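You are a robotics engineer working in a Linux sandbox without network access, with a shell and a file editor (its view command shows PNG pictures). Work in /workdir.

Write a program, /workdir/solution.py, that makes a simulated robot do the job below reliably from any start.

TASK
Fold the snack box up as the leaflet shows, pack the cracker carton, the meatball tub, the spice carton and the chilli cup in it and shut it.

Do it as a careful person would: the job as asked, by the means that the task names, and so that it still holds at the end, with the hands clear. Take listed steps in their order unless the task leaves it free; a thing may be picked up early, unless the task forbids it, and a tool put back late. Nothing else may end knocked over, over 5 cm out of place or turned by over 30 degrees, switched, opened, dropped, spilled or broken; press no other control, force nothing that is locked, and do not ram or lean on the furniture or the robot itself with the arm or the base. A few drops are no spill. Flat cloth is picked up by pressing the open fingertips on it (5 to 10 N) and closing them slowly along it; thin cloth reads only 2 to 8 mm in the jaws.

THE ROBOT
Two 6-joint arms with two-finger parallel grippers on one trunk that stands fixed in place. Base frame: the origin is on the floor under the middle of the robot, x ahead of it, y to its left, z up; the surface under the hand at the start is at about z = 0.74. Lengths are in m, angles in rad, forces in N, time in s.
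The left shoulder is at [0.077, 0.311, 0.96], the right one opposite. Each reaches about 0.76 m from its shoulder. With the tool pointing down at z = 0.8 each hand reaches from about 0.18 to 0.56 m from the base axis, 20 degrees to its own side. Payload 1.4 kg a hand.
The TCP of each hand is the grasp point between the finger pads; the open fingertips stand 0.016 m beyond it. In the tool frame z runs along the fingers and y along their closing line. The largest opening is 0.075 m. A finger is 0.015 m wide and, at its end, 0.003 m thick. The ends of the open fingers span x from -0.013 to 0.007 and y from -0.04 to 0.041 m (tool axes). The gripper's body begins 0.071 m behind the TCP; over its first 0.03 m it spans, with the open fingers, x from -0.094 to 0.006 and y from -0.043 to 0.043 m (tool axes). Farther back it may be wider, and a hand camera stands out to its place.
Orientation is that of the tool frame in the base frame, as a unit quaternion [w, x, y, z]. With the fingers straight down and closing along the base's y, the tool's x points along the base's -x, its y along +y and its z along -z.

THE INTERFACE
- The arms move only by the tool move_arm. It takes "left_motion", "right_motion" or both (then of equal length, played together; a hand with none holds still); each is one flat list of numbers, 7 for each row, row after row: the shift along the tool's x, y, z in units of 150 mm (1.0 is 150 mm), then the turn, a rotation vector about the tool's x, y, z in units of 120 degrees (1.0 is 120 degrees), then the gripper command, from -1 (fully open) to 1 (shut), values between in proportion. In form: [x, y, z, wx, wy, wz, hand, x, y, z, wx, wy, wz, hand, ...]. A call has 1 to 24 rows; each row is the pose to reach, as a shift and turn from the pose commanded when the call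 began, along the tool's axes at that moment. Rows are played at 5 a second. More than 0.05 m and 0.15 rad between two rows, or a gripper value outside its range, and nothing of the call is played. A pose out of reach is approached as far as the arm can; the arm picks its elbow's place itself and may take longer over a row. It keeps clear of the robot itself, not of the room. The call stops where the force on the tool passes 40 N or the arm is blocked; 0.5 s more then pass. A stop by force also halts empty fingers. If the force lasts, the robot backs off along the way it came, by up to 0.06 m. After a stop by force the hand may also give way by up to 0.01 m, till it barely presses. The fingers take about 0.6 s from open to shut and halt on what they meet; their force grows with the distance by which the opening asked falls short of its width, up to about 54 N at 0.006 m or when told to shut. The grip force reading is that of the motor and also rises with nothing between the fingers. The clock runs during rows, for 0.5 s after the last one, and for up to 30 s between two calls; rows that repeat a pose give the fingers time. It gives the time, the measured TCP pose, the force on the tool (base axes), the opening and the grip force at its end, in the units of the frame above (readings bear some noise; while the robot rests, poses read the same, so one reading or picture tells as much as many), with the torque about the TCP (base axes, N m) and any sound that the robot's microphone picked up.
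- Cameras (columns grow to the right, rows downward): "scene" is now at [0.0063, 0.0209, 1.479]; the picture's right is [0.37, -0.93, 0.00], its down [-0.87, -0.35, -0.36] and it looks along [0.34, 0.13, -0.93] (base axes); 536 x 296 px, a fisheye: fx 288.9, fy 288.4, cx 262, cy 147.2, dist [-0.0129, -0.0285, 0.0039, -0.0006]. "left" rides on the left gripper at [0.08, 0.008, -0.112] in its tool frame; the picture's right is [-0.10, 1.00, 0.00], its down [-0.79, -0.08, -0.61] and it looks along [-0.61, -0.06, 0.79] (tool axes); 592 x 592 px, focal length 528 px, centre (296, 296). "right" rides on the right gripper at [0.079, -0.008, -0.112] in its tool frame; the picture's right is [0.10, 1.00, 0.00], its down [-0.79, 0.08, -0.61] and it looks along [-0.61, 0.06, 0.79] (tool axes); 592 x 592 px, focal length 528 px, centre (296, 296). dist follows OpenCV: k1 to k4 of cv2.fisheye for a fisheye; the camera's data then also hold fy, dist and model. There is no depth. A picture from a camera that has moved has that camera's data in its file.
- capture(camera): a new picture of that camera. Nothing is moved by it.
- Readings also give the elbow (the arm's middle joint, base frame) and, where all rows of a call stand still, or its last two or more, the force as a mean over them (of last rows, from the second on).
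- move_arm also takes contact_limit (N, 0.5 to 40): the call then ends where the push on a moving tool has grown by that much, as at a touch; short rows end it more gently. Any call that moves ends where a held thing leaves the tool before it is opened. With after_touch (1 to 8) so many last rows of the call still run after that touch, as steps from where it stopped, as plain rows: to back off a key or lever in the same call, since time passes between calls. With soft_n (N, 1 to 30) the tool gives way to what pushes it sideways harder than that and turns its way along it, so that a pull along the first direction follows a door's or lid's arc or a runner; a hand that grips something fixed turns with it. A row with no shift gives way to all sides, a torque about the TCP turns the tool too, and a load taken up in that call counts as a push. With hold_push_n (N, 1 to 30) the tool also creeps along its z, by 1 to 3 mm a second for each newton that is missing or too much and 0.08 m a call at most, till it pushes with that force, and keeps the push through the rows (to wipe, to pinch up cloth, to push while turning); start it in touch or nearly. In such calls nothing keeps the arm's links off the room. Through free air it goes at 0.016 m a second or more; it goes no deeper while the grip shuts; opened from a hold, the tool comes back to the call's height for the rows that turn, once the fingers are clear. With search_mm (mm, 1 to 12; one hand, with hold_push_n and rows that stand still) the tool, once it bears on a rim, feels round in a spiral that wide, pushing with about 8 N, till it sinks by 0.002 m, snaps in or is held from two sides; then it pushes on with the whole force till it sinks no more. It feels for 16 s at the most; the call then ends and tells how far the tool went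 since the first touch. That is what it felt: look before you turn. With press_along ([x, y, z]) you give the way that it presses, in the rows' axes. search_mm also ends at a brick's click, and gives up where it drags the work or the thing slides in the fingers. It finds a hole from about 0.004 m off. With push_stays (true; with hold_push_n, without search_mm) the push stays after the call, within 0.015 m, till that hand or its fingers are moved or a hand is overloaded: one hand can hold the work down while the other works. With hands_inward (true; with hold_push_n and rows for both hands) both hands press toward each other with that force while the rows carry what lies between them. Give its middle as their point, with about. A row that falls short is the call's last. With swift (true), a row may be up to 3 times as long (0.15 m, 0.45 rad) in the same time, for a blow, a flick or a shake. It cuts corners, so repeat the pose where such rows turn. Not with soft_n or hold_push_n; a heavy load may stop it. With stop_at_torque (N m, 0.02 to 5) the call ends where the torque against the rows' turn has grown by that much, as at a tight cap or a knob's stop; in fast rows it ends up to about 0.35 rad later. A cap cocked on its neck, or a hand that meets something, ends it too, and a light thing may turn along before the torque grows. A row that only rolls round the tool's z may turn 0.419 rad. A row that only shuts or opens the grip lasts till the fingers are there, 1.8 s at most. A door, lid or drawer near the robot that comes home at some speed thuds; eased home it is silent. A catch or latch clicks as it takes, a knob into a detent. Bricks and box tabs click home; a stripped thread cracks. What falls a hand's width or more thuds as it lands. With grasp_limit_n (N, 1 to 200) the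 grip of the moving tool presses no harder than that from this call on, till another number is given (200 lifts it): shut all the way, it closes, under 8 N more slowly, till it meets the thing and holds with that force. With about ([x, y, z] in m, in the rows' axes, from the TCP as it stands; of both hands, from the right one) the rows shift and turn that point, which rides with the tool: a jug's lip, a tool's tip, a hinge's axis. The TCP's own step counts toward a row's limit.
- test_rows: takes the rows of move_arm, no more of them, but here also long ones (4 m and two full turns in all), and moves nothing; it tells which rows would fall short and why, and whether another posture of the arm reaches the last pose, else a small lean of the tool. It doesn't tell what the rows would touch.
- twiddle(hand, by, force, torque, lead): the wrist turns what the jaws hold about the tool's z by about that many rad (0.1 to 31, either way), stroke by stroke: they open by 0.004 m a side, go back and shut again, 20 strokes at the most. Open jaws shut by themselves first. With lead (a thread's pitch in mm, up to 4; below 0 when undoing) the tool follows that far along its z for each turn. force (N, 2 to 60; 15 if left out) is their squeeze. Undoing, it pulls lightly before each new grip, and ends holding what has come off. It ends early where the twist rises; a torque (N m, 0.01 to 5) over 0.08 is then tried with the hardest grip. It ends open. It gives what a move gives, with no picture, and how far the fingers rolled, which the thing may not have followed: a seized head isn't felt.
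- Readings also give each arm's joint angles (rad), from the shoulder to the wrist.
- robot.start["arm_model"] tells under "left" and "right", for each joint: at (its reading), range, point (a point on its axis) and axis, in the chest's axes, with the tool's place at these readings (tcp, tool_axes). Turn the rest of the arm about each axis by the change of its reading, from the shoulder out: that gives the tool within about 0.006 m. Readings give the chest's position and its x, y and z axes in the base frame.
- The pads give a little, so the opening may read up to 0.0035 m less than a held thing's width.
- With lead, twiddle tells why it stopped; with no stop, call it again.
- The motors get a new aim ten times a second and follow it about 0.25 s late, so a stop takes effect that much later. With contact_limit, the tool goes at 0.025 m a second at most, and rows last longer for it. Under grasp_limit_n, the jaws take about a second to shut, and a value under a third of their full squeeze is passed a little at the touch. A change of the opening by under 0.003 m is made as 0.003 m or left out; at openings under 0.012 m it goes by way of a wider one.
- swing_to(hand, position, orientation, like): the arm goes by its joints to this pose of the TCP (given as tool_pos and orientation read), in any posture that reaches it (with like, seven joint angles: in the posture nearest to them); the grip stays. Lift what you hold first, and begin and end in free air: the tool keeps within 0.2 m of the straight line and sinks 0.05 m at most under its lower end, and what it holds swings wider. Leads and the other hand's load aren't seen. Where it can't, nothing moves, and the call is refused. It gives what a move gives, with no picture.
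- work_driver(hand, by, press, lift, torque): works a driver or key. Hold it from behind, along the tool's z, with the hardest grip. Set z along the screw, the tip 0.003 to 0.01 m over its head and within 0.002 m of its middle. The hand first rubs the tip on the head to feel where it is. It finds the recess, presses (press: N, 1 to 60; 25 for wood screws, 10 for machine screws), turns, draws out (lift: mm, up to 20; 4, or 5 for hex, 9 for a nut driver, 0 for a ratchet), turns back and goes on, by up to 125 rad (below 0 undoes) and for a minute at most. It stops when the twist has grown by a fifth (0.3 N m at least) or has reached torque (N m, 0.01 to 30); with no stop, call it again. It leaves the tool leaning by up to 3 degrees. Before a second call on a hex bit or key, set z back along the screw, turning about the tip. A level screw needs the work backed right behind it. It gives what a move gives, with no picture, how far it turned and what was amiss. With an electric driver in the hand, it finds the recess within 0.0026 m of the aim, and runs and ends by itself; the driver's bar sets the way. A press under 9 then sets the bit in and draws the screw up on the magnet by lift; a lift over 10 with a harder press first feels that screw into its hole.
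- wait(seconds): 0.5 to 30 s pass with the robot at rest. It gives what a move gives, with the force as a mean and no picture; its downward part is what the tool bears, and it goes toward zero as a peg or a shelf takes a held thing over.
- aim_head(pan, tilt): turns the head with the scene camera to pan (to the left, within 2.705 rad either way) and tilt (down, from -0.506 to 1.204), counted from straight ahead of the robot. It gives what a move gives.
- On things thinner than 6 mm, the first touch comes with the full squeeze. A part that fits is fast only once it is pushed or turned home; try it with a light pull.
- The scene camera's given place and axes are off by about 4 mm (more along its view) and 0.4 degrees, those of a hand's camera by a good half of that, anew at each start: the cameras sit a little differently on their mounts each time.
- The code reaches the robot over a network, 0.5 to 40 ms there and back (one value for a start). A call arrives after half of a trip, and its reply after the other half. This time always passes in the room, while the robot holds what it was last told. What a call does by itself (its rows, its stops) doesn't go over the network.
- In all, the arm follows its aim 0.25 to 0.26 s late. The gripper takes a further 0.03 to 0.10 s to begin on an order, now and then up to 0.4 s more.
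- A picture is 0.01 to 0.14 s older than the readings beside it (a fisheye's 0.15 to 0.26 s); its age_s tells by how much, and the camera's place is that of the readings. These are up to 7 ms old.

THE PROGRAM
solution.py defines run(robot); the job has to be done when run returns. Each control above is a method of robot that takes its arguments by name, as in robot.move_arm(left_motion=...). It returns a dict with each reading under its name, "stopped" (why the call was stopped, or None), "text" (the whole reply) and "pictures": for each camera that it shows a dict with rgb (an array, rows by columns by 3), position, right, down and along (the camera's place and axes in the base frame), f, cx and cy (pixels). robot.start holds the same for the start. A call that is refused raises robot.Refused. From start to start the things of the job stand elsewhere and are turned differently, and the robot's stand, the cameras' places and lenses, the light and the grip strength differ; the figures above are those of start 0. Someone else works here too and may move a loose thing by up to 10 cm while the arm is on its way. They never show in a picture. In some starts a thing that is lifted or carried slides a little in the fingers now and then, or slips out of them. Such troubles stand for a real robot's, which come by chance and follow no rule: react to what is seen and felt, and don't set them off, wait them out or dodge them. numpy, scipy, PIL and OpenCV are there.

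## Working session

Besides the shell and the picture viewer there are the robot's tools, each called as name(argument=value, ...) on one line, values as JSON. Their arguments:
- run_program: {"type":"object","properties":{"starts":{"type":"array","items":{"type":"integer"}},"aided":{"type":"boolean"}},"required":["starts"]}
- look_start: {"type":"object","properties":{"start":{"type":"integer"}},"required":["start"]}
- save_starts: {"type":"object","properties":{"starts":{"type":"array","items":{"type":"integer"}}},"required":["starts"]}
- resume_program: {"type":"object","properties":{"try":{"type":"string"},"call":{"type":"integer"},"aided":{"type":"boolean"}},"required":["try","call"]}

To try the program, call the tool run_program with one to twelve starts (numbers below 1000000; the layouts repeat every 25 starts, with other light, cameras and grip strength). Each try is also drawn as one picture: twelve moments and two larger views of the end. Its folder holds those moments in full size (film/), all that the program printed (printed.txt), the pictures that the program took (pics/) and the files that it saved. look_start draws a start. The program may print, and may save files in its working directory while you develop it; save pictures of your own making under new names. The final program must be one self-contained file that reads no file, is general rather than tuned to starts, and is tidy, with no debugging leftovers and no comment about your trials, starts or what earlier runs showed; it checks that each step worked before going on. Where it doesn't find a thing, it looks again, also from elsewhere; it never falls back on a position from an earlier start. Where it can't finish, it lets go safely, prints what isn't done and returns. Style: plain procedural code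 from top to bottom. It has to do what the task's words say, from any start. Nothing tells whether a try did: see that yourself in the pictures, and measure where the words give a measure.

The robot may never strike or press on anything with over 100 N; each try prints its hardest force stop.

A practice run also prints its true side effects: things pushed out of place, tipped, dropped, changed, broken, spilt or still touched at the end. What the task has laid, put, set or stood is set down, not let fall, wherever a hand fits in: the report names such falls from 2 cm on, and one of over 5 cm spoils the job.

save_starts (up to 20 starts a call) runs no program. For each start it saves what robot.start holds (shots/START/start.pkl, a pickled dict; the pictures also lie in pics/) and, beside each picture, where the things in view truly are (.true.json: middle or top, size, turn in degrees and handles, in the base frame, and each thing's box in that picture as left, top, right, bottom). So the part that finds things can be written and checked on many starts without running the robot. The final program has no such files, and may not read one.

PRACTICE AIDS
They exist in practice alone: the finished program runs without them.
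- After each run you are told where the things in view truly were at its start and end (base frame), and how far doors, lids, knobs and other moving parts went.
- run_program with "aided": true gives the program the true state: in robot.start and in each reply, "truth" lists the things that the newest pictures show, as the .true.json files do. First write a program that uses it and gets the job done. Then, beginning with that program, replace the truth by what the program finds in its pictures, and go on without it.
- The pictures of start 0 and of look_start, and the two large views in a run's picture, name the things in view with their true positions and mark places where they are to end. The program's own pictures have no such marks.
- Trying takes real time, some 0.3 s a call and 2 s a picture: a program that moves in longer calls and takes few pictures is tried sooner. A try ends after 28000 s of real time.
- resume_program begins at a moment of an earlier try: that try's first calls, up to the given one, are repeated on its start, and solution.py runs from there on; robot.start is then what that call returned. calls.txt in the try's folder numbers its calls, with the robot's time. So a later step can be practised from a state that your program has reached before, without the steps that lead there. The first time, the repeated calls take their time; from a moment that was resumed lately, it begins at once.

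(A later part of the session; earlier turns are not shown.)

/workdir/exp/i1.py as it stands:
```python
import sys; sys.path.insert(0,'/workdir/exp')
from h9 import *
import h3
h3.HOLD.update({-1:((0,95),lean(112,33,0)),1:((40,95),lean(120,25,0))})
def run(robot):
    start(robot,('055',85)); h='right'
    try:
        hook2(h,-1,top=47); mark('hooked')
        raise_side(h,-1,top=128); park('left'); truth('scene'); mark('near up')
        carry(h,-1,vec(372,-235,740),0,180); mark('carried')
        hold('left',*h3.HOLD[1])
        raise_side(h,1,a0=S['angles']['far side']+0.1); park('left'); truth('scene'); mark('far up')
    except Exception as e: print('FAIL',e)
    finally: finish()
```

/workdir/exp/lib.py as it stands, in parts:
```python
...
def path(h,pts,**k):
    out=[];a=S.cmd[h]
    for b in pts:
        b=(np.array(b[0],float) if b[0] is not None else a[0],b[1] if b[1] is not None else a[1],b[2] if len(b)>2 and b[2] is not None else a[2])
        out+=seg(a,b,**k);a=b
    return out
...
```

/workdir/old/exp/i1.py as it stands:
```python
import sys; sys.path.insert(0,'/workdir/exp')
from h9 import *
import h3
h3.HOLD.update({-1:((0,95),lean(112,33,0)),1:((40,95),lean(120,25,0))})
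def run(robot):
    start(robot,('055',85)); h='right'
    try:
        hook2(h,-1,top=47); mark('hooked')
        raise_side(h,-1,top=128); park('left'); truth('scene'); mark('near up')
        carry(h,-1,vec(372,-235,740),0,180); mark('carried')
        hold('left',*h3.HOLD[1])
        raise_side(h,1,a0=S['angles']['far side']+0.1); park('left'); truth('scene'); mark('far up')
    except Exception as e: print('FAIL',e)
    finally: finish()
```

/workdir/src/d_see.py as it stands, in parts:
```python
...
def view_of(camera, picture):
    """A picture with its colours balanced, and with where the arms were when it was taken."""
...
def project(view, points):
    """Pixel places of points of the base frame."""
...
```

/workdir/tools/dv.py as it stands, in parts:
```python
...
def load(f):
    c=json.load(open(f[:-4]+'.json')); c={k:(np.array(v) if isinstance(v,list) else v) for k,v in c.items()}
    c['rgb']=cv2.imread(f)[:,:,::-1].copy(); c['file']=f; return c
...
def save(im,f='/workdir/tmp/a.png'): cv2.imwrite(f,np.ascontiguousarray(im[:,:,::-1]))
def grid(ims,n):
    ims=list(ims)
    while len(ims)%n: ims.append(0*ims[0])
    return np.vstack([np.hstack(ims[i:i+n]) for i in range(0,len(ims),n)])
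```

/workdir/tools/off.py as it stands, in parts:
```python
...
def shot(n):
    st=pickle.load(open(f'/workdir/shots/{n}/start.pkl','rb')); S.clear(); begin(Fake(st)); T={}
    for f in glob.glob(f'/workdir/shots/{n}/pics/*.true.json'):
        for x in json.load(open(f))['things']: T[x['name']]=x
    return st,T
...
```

```bash
cd /workdir && head -12 exp/h4.py; cat tools/dry.py go.sh tools/guard.py tools/dv.py; cat tmp/t1.py tmp/t2.py; ls tools; cat shots/4/pics/000_scene.true.json | head -c 3000
```

```text
import sys; sys.path.insert(0,'/workdir/exp')
from ops import *
EARHOLD={'far front ear':((-70,170),lean(120,42,-90)),'near front ear':((70,170),lean(90,42,0)),'far back ear':((30,50),lean(120,30,0)),'near back ear':((50,50),lean(105,42,0))}
def ear(end,t,top=138):
    h='right'; s=ENDS[end]; name=f"{end} {'front' if t>0 else 'back'} ear"; side=end+' side'; now=S['angles'][side]
    G=lambda a,w=2,sq=4,sd=86,u=118:pinching(name,(s*u,t*120),facing(-s*X,-t*Z),{side:sd,name:a},w,sq)
    a0=S['angles'][name]
    swing(h,G(a0,30,0,now,158)); hold('left',*EARHOLD[name]); rep('left','hold')
    move(h,[G(a0,30,0,now,155),G(a0,30,0,now)],step=20)
    move(h,[G(a0,2,4,now)],rest=2,grasp_limit_n=25); rep(h,'pinch')
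    for a in(45,90,top):
        move(h,[G(b) for b in np.linspace(a0,a,8)[1:]],turn=8); rep(h,a); a0=a
"""kinematic dry run of solution.py with the guard model"""
import sys,os,re,runpy,pickle,traceback,glob
sys.path[:0]=['/workdir/tools','/workdir/exp']
from kin import *
from guard import armgap,bodygap
def mat(q): return Rot.from_quat([q[1],q[2],q[3],q[0]]).as_matrix()
def quat(R): q=Rot.from_matrix(R).as_quat(); return [q[3],*q[:3]]
rv=lambda R:Rot.from_matrix(R).as_rotvec(); ex=lambda v:Rot.from_rotvec(v).as_matrix()
src=open('/workdir/solution.py').read(); m=re.search(r"start\(robot,\('(\w+)',(\d+)\)",src)
class R:
    class Refused(Exception): pass
    def __init__(s):
        if m:
            st,r,t=pickle.load(open(glob.glob(f'/workdir/runs/{m[1]}*')[0]+'/marks.pkl','rb'))[int(m[2])]; s.n=int(m[2]); s.t=list(t.values())
            s.c={h:(st['sent'][h][0]/1000,st['sent'][h][1],st['aim'][h]['width']/1000) for h in('left','right')}
        else:
            r=pickle.load(open('/workdir/shots/4/start.pkl','rb')); s.n=0; s.t=list(pickle.load(open('/workdir/runs/025_start4/log.pkl','rb'))[-1]['alltruth'].values())
            s.c={h:(np.array(r[h+'_tool_pos']),mat(r[h+'_orientation']),.075) for h in('left','right')}
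        s.start=s.rep(); s.n-=1
    def rep(s):
        r=dict(stopped=None,text='',truth=s.t,pictures={},time_s=0); s.n+=1
        for h,(p,M,g) in s.c.items(): r.update({h+'_tool_pos':p,h+'_orientation':quat(M),h+'_gripper_width':max(g,0),h+'_grasp_force':0,h+'_wrist_force':[0,0,0]})
        return r
    def check(s,hs):
        for h in hs:
            q=ik(h,*s.c[h][:2])
            if q is None or margin(h,*s.c[h][:2])<0 or q[2]<0.3: return f'{h} unreachable {s.c[h][0].round(3)} q={q if q is None else q.round(2)}'
            if bodygap(h,*s.c[h])<4: return f'{h} body {bodygap(h,*s.c[h]):.0f}'
        if armgap(s.c['left'],s.c['right'])<4: return f"arms {armgap(s.c['left'],s.c['right']):.0f}"
    def warn(s,w):
        if w: print('call',s.n+1,[f'{f.name}:{f.lineno}' for f in traceback.extract_stack() if f.filename.endswith('solution.py') or ('/src/' in f.filename and 'a_arm' not in f.filename)],w,file=sys.stderr)
    def move_arm(s,**k):
        hs=[h for h in s.c if h+'_motion' in k]; c0=dict(s.c); W=[]
        for i in range(len(k[hs[0]+'_motion'])//7):
            for h in hs:
                r=np.array(k[h+'_motion'][7*i:7*i+7]); p,M,_=c0[h]; new=(p+M@r[:3]*0.15,M@ex(r[3:6]*np.radians(120)),(1-r[6])*0.0375)
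                w=rv(s.c[h][1].T@new[1]); f=3 if k.get('swift') else 1
                if np.linalg.norm(new[0]-s.c[h][0])>0.05*f or np.linalg.norm(w)>0.15*f: W.append(f'row {i} too long')
                s.c[h]=new
            try: w=s.check(hs)
            except TypeError: w='other unreachable'
            if w: W.append(f'row {i} {w}')
        s.warn(W and (W[0]+' .. '+W[-1] if len(W)>1 else W[0])); return s.rep()
    def swing_to(s,hand,position,orientation,**k):
        s.c[hand]=(np.array(position),mat(orientation),s.c[hand][2]); s.warn(s.check([hand])); return s.rep()
    def __getattr__(s,a): return lambda **k: s.rep()
os.makedirs('/workdir/tmp/dry',exist_ok=True); os.chdir('/workdir/tmp/dry')
runpy.run_path('/workdir/solution.py')['run'](R())
#!/bin/bash
cd /workdir; cp exp/$1.py solution.py; DRY=1 python3 tools/dry.py 2>&1 | tail -${2:-15} | cut -c1-200
import numpy as np,pickle
from kin import *
X=pickle.load(open('/workdir/tmp/guard.pkl','rb'))
LK=np.array([2]*9+[1,1,1,0]);FS=np.array([1,-1,1,-1]+[0]*9)
def segd(a,b,c,d):
    u=b-a;v=d-c;r=a-c;A=(u*u).sum(-1)+1e-12;E=(v*v).sum(-1)+1e-12;B=(u*v).sum(-1);C=(u*r).sum(-1);F=(v*r).sum(-1)
    s=np.clip((B*F-C*E)/np.maximum(A*E-B*B,1e-14),0,1);t=np.clip((B*s+F)/E,0,1);s=np.clip((B*t-C)/A,0,1)
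    return np.linalg.norm(r+u*s[...,None]-v*t[...,None],axis=-1)
def caps(h,p,R,g):
    q=ik(h,p,R); P,A,p2,R2,F=chain(h,q); M=np.diag([1,1 if h=='left' else -1,1.])
    T=np.array([np.c_[F[2][0]@M,F[2][1]+F[2][0]@PT[3]],np.c_[F[3][0]@M,F[3][1]+F[3][0]@PT[4]],np.c_[R@M,p]])[LK]
    E=X[:,:6].reshape(-1,2,3)/1000+np.array([0,1,0])*FS[:,None,None]*g/2
    return (np.einsum('kij,kej->kei',T[...,:3],E)+T[:,None,:,3])*1000
def armgap(L,R):
    a=caps('left',*L)[:,None];b=caps('right',*R)[None]
    return (segd(a[...,0,:],a[...,1,:],b[...,0,:],b[...,1,:])-X[:,6][:,None]-X[:,6][None]).min()
def bodygap(h,p,R,g):
    E=caps(h,p,R,g)[:-1];t=np.linspace(0,1,8)[:,None];P=E[:,None,0]*(1-t)+E[:,None,1]*t
    d=np.stack([P[...,0]-161,abs(P[...,1])-467,np.maximum(798-P[...,2],P[...,2]-859)],-1)
    a=np.linalg.norm(np.maximum(d,0),axis=-1)+np.minimum(d.max(-1),0)
    b=np.maximum(np.hypot(P[...,0]-67,abs(P[...,1])-300)-53,np.maximum(P[...,2]-978,880-P[...,2]))
    return (np.minimum(a,b)-X[:-1,6][:,None]).min()
import numpy as np,cv2,json,glob,pickle,sys,os
sys.path.insert(0,'/workdir/tools')
from kin import *
np.set_printoptions(precision=3,suppress=True,linewidth=200)
def mat(q): return Rot.from_quat([q[1],q[2],q[3],q[0]]).as_matrix()
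def rv(R): return Rot.from_matrix(R).as_rotvec()
def ex(v): return Rot.from_rotvec(v).as_matrix()
def load(f):
    c=json.load(open(f[:-4]+'.json')); c={k:(np.array(v) if isinstance(v,list) else v) for k,v in c.items()}
    c['rgb']=cv2.imread(f)[:,:,::-1].copy(); c['file']=f; return c
def axes(c):
    u,_,v=np.linalg.svd(np.c_[c['right'],c['down'],c['along']]); return u@v
def proj(c,P,pos=None,A=None):
    q=(np.asarray(P)-(c['position'] if pos is None else pos))@(axes(c) if A is None else A)
    if 'dist' in c:
        r=np.hypot(q[...,0],q[...,1]); t=np.arctan2(r,q[...,2]); k=c['dist']; d=t*(1+k[0]*t**2+k[1]*t**4+k[2]*t**6+k[3]*t**8)/np.maximum(r,1e-9)
        return np.stack([c['cx']+c['f']*q[...,0]*d,c['cy']+c['fy']*q[...,1]*d],-1)
    z=np.maximum(q[...,2],1e-3)
    return np.stack([c['cx']+c['f']*q[...,0]/z,c['cy']+c['f']*q[...,1]/z],-1)
def rect(c,o,B,xr,yr,res,z=0.002,pos=None,A=None):
    # picture: up=+x, left=+y
    X,Y=np.meshgrid(np.arange(xr[1],xr[0],-res),np.arange(yr[1],yr[0],-res),indexing='ij')
    P=np.stack([X,Y,0*X+z],-1)@B.T+o
    uv=(proj(c,P,pos,A)-0.5).astype(np.float32)
    return cv2.remap(c['rgb'],uv[...,0],uv[...,1],cv2.INTER_CUBIC)
def save(im,f='/workdir/tmp/a.png'): cv2.imwrite(f,np.ascontiguousarray(im[:,:,::-1]))
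def grid(ims,n):
    ims=list(ims)
    while len(ims)%n: ims.append(0*ims[0])
    return np.vstack([np.hstack(ims[i:i+n]) for i in range(0,len(ims),n)])
import sys; sys.path.insert(0,'/workdir/tools')
from off import *
ims=[]
for n in range(25):
    st,T=shot(n); S['angles']={c:0. for c in CREASES}; S['box']=vec(400,-200,0); t=time.time()
    v=view_of('scene',st['pictures']['scene']); b,c=search_box(v,range(-180,180,3)); S['box']=b.copy()
    adjust([v],[(S['box'],i,b[i],10) for i in range(3)],(8,4,3)); match_card(v,3)
    print(n,b-tbox(T) if 'snack box' in T else b,'%.2f'%c,S['box']-tbox(T) if 'snack box' in T else '', '%.2f'%v['support'][1].mean(),'%.1fs'%(time.time()-t),S['mount']['right'][0],st['pictures']['right']['f'])
    if n in(0,3,9): ims+=[draw(v,size=520),draw(view_of('right',st['pictures']['right']),size=520)]
save(grid(ims[::2]+ims[1::2],3))
import sys; sys.path.insert(0,'/workdir/tools')
from off import *
ims=[]
for n in range(25):
    st,T=shot(n); S['angles']={c:0. for c in CREASES}; S['box']=vec(400,-200,0); t=time.time()
    v=view_of('scene',st['pictures']['scene']); e=find_table_edge(v); L=find_leaflet(v); B=find_board(v)
    print(n,e,L[0],L[-41],'%.1f'%(time.time()-t))
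    im=np.clip(v['rgb'],0,255).astype(np.uint8).copy()
    pl=lambda P,c:cv2.polylines(im,[np.int32(project(v,np.array(P,float)))],False,c,1)
    pl([[e,y,740] for y in range(-500,400,50)],(255,0,0)); pl(L[[40,0,-41,-1]],(0,0,255)); pl(np.c_[np.r_[B,B[:1]],[749]*5],(0,255,0))
    ims.append(cv2.resize(im[:,60:500],(320,215),interpolation=cv2.INTER_AREA))
save(grid(ims,5))
__pycache__
ba.py
bodyfit.py
cal1.py
cal2.py
cal3.py
cal5.py
cal6.py
cal7.py
crop.py
dry.py
dv.py
edgefit.py
fixv.py
flatfit.py
geom.py
guard.py
guardfit.py
hl.py
kin.py
kin0.py
l2.sh
last.sh
lay2.py
layouts.py
lg.sh
mkcal.py
off.py
ov.py
pics.py
pl.py
stiff.py
t.py
tips.py
{"time_s": 0.0, "things": [{"name": "snack box", "centre": [0.392, -0.187, 0.741], "size": [0.183, 0.163, 0.003], "yaw": -180.0, "tilt": 0, "foot_top_z": [0.74, 0.743], "box": [230, 178, 301, 240]}, {"name": "cracker carton", "centre": [0.344, 0.103, 0.761], "size": [0.066, 0.044, 0.024], "yaw": 144.0, "tilt": 0, "foot_top_z": [0.749, 0.773], "box": [159, 235, 186, 264]}, {"name": "snack box inside", "top": [0.392, -0.189, 0.743], "size": [0.156, 0.126], "yaw": -180.0}, {"name": "meatball tub", "centre": [0.513, 0.233, 0.762], "size": [0.056, 0.056, 0.026], "yaw": 144.0, "tilt": 0, "foot_top_z": [0.749, 0.775], "box": [111, 202, 131, 221]}, {"name": "spice carton", "centre": [0.437, 0.128, 0.76], "size": [0.052, 0.036, 0.022], "yaw": 144.0, "tilt": 0, "foot_top_z": [0.749, 0.771], "box": [146, 213, 167, 235]}, {"name": "chilli cup", "centre": [0.414, 0.225, 0.761], "size": [0.044, 0.044, 0.024], "yaw": 144.0, "tilt": 0, "foot_top_z": [0.749, 0.773], "box": [120, 230, 137, 247]}, {"name": "snack box right front ear", "centre": [0.275, -0.08, 0.741], "handles": [[0.279, -0.057, 0.741]], "moves": "turns", "axis": [1.0, 0.0, 0.0], "pivot":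 [0.275, -0.109, 0.741], "now": -0.0, "shut_open": [90.0, 0.0], "box": [230, 240, 256, 260]}, {"name": "snack box right side", "centre": [0.275, -0.187, 0.741], "moves": "turns", "axis": [0.0, 1.0, 0.0], "pivot": [0.3, -0.187, 0.741], "now": 0.0, "shut_open": [90.0, 0.0], "box": [249, 219, 308, 255]}, {"name": "goods board", "centre": [0.426, 0.173, 0.746], "size": [0.17, 0.3, 0.012], "yaw": 144.0, "tilt": 0, "foot_top_z": [0.74, 0.752], "box": [92, 196, 203, 276]}, {"name": "snack box front wall", "centre": [0.391, -0.081, 0.741], "moves": "turns", "axis": [1.0, 0.0, 0.0], "pivot": [0.391, -0.105, 0.741], "now": -0.0, "shut_open": [90.0, 0.0], "box": [210, 191, 248, 248]}, {"name": "snack box wall top", "centre": [0.391, -0.053, 0.741], "moves": "turns", "axis": [1.0, 0.0, 0.0], "pivot": [0.391, -0.056, 0.741], "now": -0.0, "shut_open": [90.0, 0.0], "box": [209, 196, 231, 246]}, {"name": "snack box inner wall", "centre": [0.391, -0.025, 0.741], "handles": [[0.391, -0.009, 0.741]], "moves": "turns", "axis": [1.0, 0.0, 0.0], "pivot": [0.391, -0.049, 0.741], "now": -0.0, "shut_open": [90.0, 0.0], "box": [195, 196, 230, 252]}, {"name": "snack box right back ear", "centre": [0.276, -0.293, 0.741], "handles": [[0.28, -0.314, 0.741]], "moves": "turns", "axis": [-1.0, 0.0, 0.0], "pivot": [0.275, -0.265, 0.741], "now": 0.0, "shut_open": [90.0, 0.0], "box": [300, 212, 322, 233]}, {"name": "snack box back wall", "centre": [0.392, -0.293, 0.741], "moves": "turns", "axis": [-1.0, 0.0, 0.0], "pivot": [0.392, -0.268, 0.741], "now": -0.0, "shut_open": [90.0, 0.0], "box": [278, 166, 315, 219]}, {"name": "snack box left front ear", "centre": [0.507, -0.079, 0.741], "handles": [[0.497, -0.056, 0.741]], "moves": "turns", "axis": [1.0, 0.0, 0.0], "pivot": [0.508, -0.108, 0.741], "now": -0.0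, "shut_open": [90.0, 0.0], "box": [205, 180, 
```

View /workdir/start0/pics/000_scene.png

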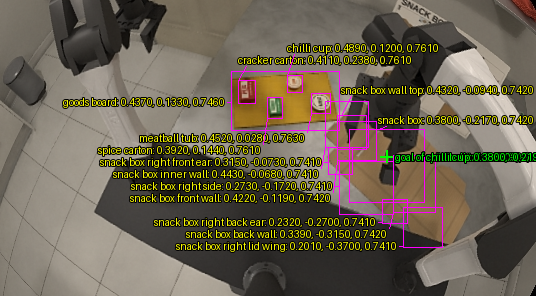

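```bash
cd /workdir && cat > tmp/t3.py <<'E'
import sys; sys.path.insert(0,'/workdir/tools')
from off import *
ims=[];sc=[]
G=['cracker carton','meatball tub','spice carton','chilli cup']
for n in range(25):
    st,T=shot(n)
    v=view_of('scene',st['pictures']['scene']); c=np.array(T['goods board']['centre'])*1000
    p=project(v,c); o=np.clip(p-65,0,[536-130,296-130]).astype(int)
    if n%3==0 and n<24: sc.append(cv2.resize(np.clip(v['rgb'],0,255).astype(np.uint8)[o[1]:o[1]+130,o[0]:o[0]+130],(200,200),interpolation=cv2.INTER_CUBIC))
    for h in HANDS:
        t=[x['name'] for x in json.load(open(glob.glob(f'/workdir/shots/{n}/pics/*{h}.true.json')[0]))['things'] if x['name'] in G]
        if len(t)>=2: ims.append((len(t),n,h,cv2.resize(np.clip(view_of(h,st['pictures'][h])['rgb'],0,255).astype(np.uint8),(400,400),interpolation=cv2.INTER_AREA)))
    print(n,[ (g[:3],T[g]['size'],T[g]['yaw']) for g in G if g in T][:4] if n<3 else '',T['goods board']['yaw'],end=' | ')
print([(a,b,c) for a,b,c,_ in ims])
ims.sort(key=lambda x:-x[0])
save(np.vstack([np.hstack(sc),grid([i[3] for i in ims[:4]],4)]))
E
python3 tmp/t3.py
```

```text
0 [('cra', [0.066, 0.044, 0.024], 27.0), ('mea', [0.056, 0.056, 0.026], 27.0), ('spi', [0.052, 0.036, 0.022], 27.0), ('chi', [0.044, 0.044, 0.024], 27.0)] 27.0 | 1 [('cra', [0.066, 0.044, 0.024], 101.0), ('mea', [0.056, 0.056, 0.026], 101.0), ('spi', [0.052, 0.036, 0.022], 101.0), ('chi', [0.044, 0.044, 0.024], 101.0)] 101.0 | 2 [('cra', [0.066, 0.044, 0.024], -153.0), ('mea', [0.056, 0.056, 0.026], -153.0), ('spi', [0.052, 0.036, 0.022], -153.0), ('chi', [0.044, 0.044, 0.024], -153.0)] -153.0 | 3  -99.0 | 4  144.0 | Traceback (most recent call last):
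  File "/workdir/tmp/t3.py", line 7, in <module>
    v=view_of('scene',st['pictures']['scene']); c=np.array(T['goods board']['centre'])*1000
                                                           ~^^^^^^^^^^^^^^^
KeyError: 'goods board'
```

View /workdir/tmp/a.png

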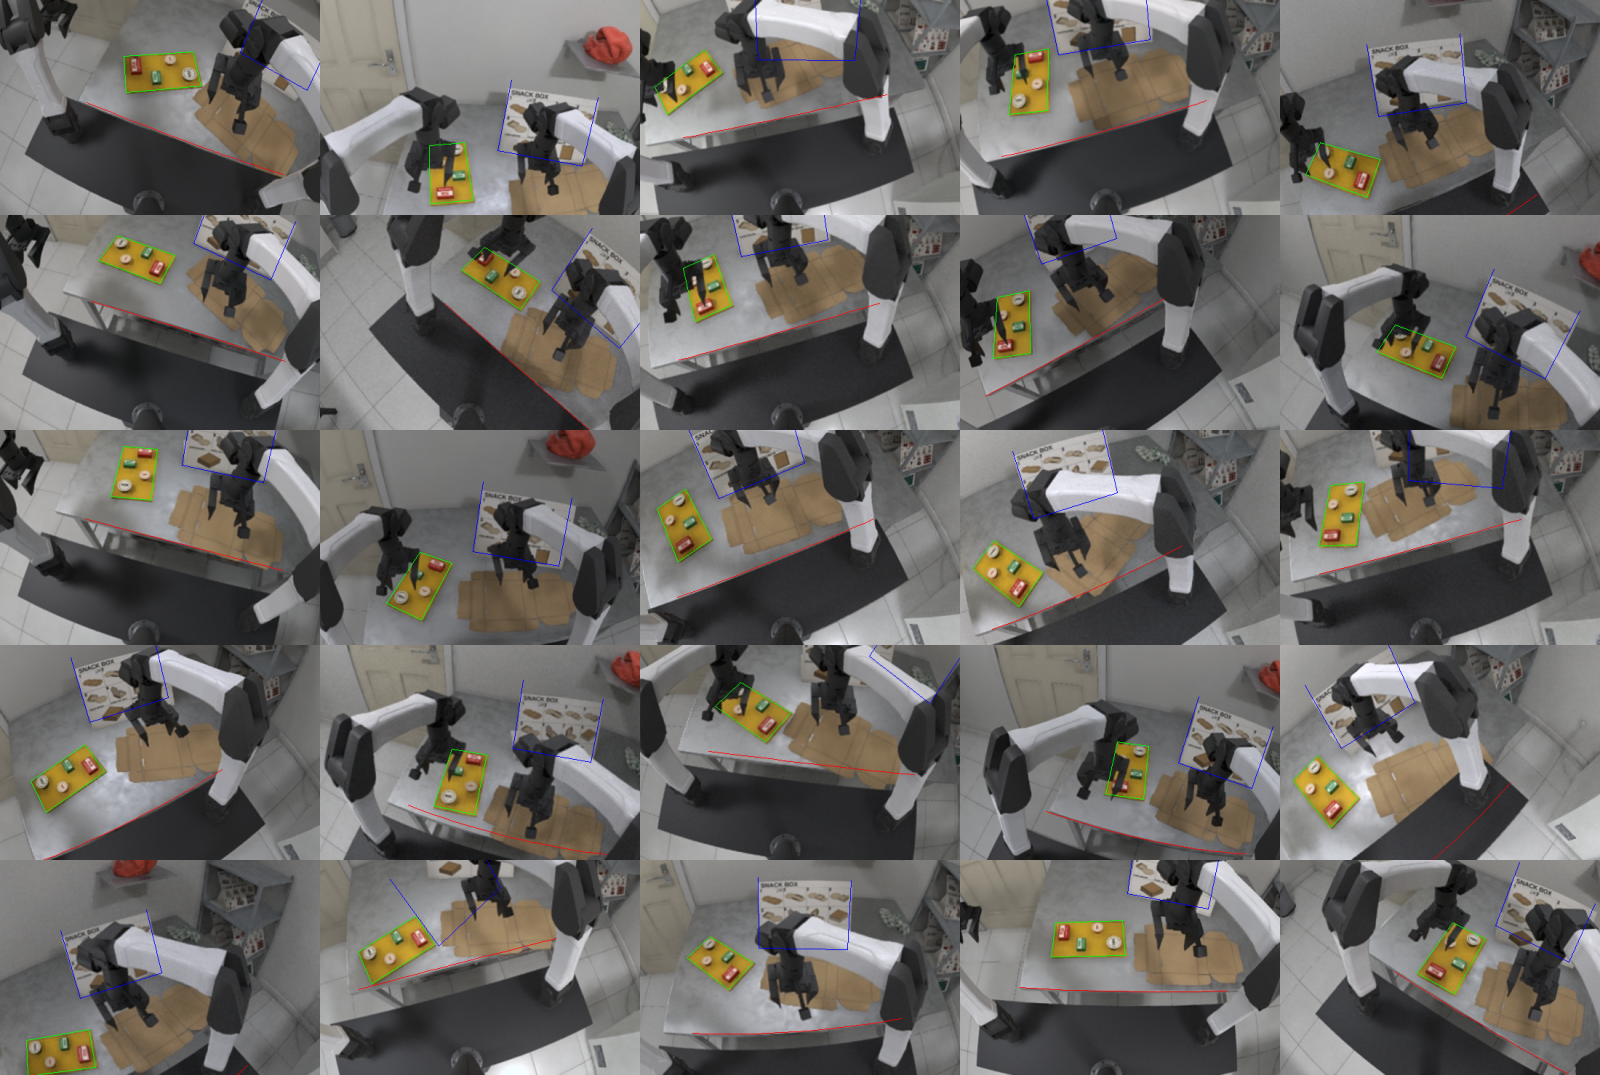

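```bash
cd /workdir && sed -i "s/c=np.array(T\['goods board'\]\['centre'\])\*1000/c=np.r_[find_board(v).mean(0),749]/; s/^    print(n,\[ .*$//" tmp/t3.py && python3 tmp/t3.py
```

```text
[(4, 0, 'left'), (4, 0, 'right'), (4, 1, 'left'), (4, 1, 'right'), (4, 2, 'left'), (4, 2, 'right'), (4, 3, 'left'), (4, 3, 'right'), (4, 4, 'left'), (4, 4, 'right'), (4, 5, 'left'), (4, 5, 'right'), (4, 6, 'left'), (4, 6, 'right'), (4, 7, 'left'), (4, 7, 'right'), (4, 8, 'left'), (4, 8, 'right'), (4, 9, 'left'), (4, 9, 'right'), (4, 10, 'left'), (4, 10, 'right'), (4, 11, 'left'), (4, 11, 'right'), (4, 12, 'left'), (4, 12, 'right'), (4, 13, 'left'), (4, 13, 'right'), (4, 14, 'left'), (4, 14, 'right'), (4, 15, 'left'), (4, 15, 'right'), (4, 16, 'left'), (4, 16, 'right'), (4, 17, 'left'), (4, 17, 'right'), (4, 18, 'left'), (4, 18, 'right'), (4, 19, 'left'), (4, 19, 'right'), (4, 20, 'left'), (4, 20, 'right'), (4, 21, 'left'), (4, 21, 'right'), (4, 22, 'left'), (4, 22, 'right'), (4, 23, 'left'), (4, 23, 'right'), (4, 24, 'left'), (4, 24, 'right')]
```

```bash
cd /workdir && sed -i "s/if x\['name'\] in G\]/if x['name'] in G and 'box' in x]/" tmp/t3.py && python3 tmp/t3.py
```

```text
[(3, 0, 'right'), (4, 1, 'left'), (2, 1, 'right'), (4, 2, 'left'), (4, 3, 'left'), (4, 4, 'left'), (2, 5, 'left'), (4, 6, 'left'), (4, 7, 'left'), (2, 7, 'right'), (4, 8, 'left'), (4, 9, 'left'), (2, 9, 'right'), (4, 11, 'left'), (2, 12, 'left'), (2, 13, 'right'), (4, 14, 'left'), (4, 16, 'left'), (2, 16, 'right'), (4, 17, 'left'), (2, 17, 'right'), (4, 18, 'left'), (3, 18, 'right'), (2, 19, 'left'), (2, 20, 'right'), (2, 23, 'right'), (4, 24, 'left')]
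```

View /workdir/tmp/a.png

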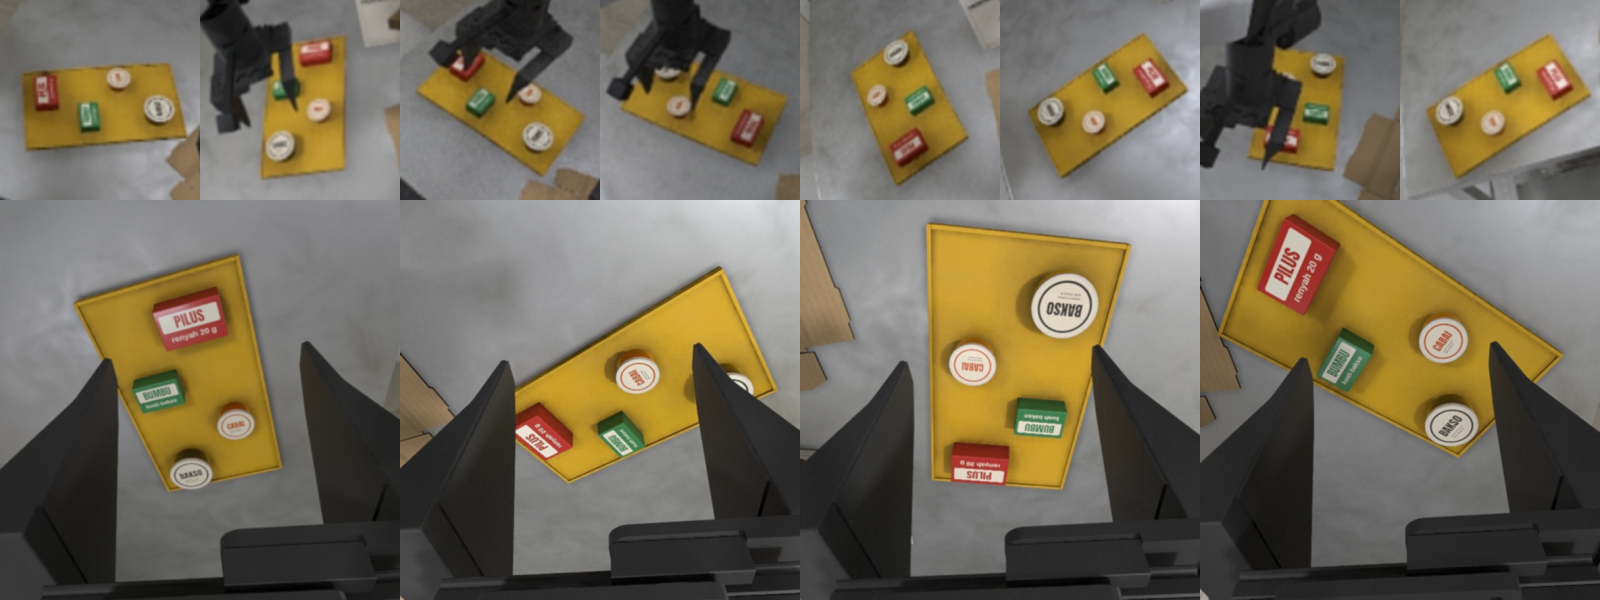

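```bash
cd /workdir && cat exp/i1.py | tail -12; df -h . | tail -1; ls runs/086_start4 runs/086_start4/pics | head -30 | tr '\n' ' '; tail -3 runs/086_start4/calls.txt | cut -c1-200; grep -h ">>" runs/0[78]*/log.txt | sed 's/>> [0-9]* //; s/[0-9.]\+/N/g' | sort | uniq -c | sort -rn | head -12 | cut -c1-220; tail -22 runs/081_start4/log.txt | cut -c1-220 | tail -4
```

```text
import h3
h3.HOLD.update({-1:((0,95),lean(112,33,0)),1:((40,95),lean(120,25,0))})
def run(robot):
    start(robot,('055',85)); h='right'
    try:
        hook2(h,-1,top=47); mark('hooked')
        raise_side(h,-1,top=128); park('left'); truth('scene'); mark('near up')
        carry(h,-1,vec(372,-235,740),0,180); mark('carried')
        hold('left',*h3.HOLD[1])
        raise_side(h,1,a0=S['angles']['far side']+0.1); park('left'); truth('scene'); mark('far up')
    except Exception as e: print('FAIL',e)
    finally: finish()
/dev/vda        252G  2.0G   80G   3% /
runs/086_start4: calls.txt film film.png log.pkl log.txt marks.pkl pics printed.txt solution.py  runs/086_start4/pics: 583_scene.json 583_scene.png 586_scene.json 586_scene.png 599_left.json 599_left.png 604_left.json 604_left.png 609_left.json 609_left.png 613_scene.json 613_scene.png 614_left.json 614_left.png 619_left.json 619_left.png 620_scene.json 620_scene.png 539 739.0 s capture
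540 749.6 s wait
541 749.6 s capture
      9   right hand out of reach, approached as far as the arm can: row N (row N: the arm would meet the robot's body; short by N m and N rad)
      7   right hand out of reach, approached as far as the arm can: row N (row N: joint N, N at its end (N is at the shoulder); short by N m and N rad)
      5   stopped in row N (right hand): the held thing left the tool; the commanded pose is now the measured one
      3   right hand out of reach, approached as far as the arm can: row N (row N: joint N at its end (N is at the shoulder); short by N m and N rad)
      2   stopped in row N (right hand): the force on the tool passed its limit at N N (the readings are from after the stop); the commanded pose is now the measured one
      2   stopped in row N (left hand): the held thing left the tool; the commanded pose is now the measured one
      1   heard: click, click
450 flat r tip [ -52.7 -164.3  129.7] F [1.6 0.9 0.9] w 6.5 5.8 | Sn=89 Sf=88 Efn=90? Eff=90? Ebn=90 Ebf=78 FW=90 WT=77 IW=103 BW=19 L=53 LF=5 Wn=168 Wf=99 box 423 -186 0 y-1 t0
rest Sn=89 Sf=88 Efn=90? Eff=90? Ebn=90 Ebf=79 FW=90 WT=77 IW=103 BW=21? L=42 LF=5 Wn=98 Wf=99? box 422 -186 0 y-2 t0
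MARK 454 near flat t=649
MARK 454 end t=649
```

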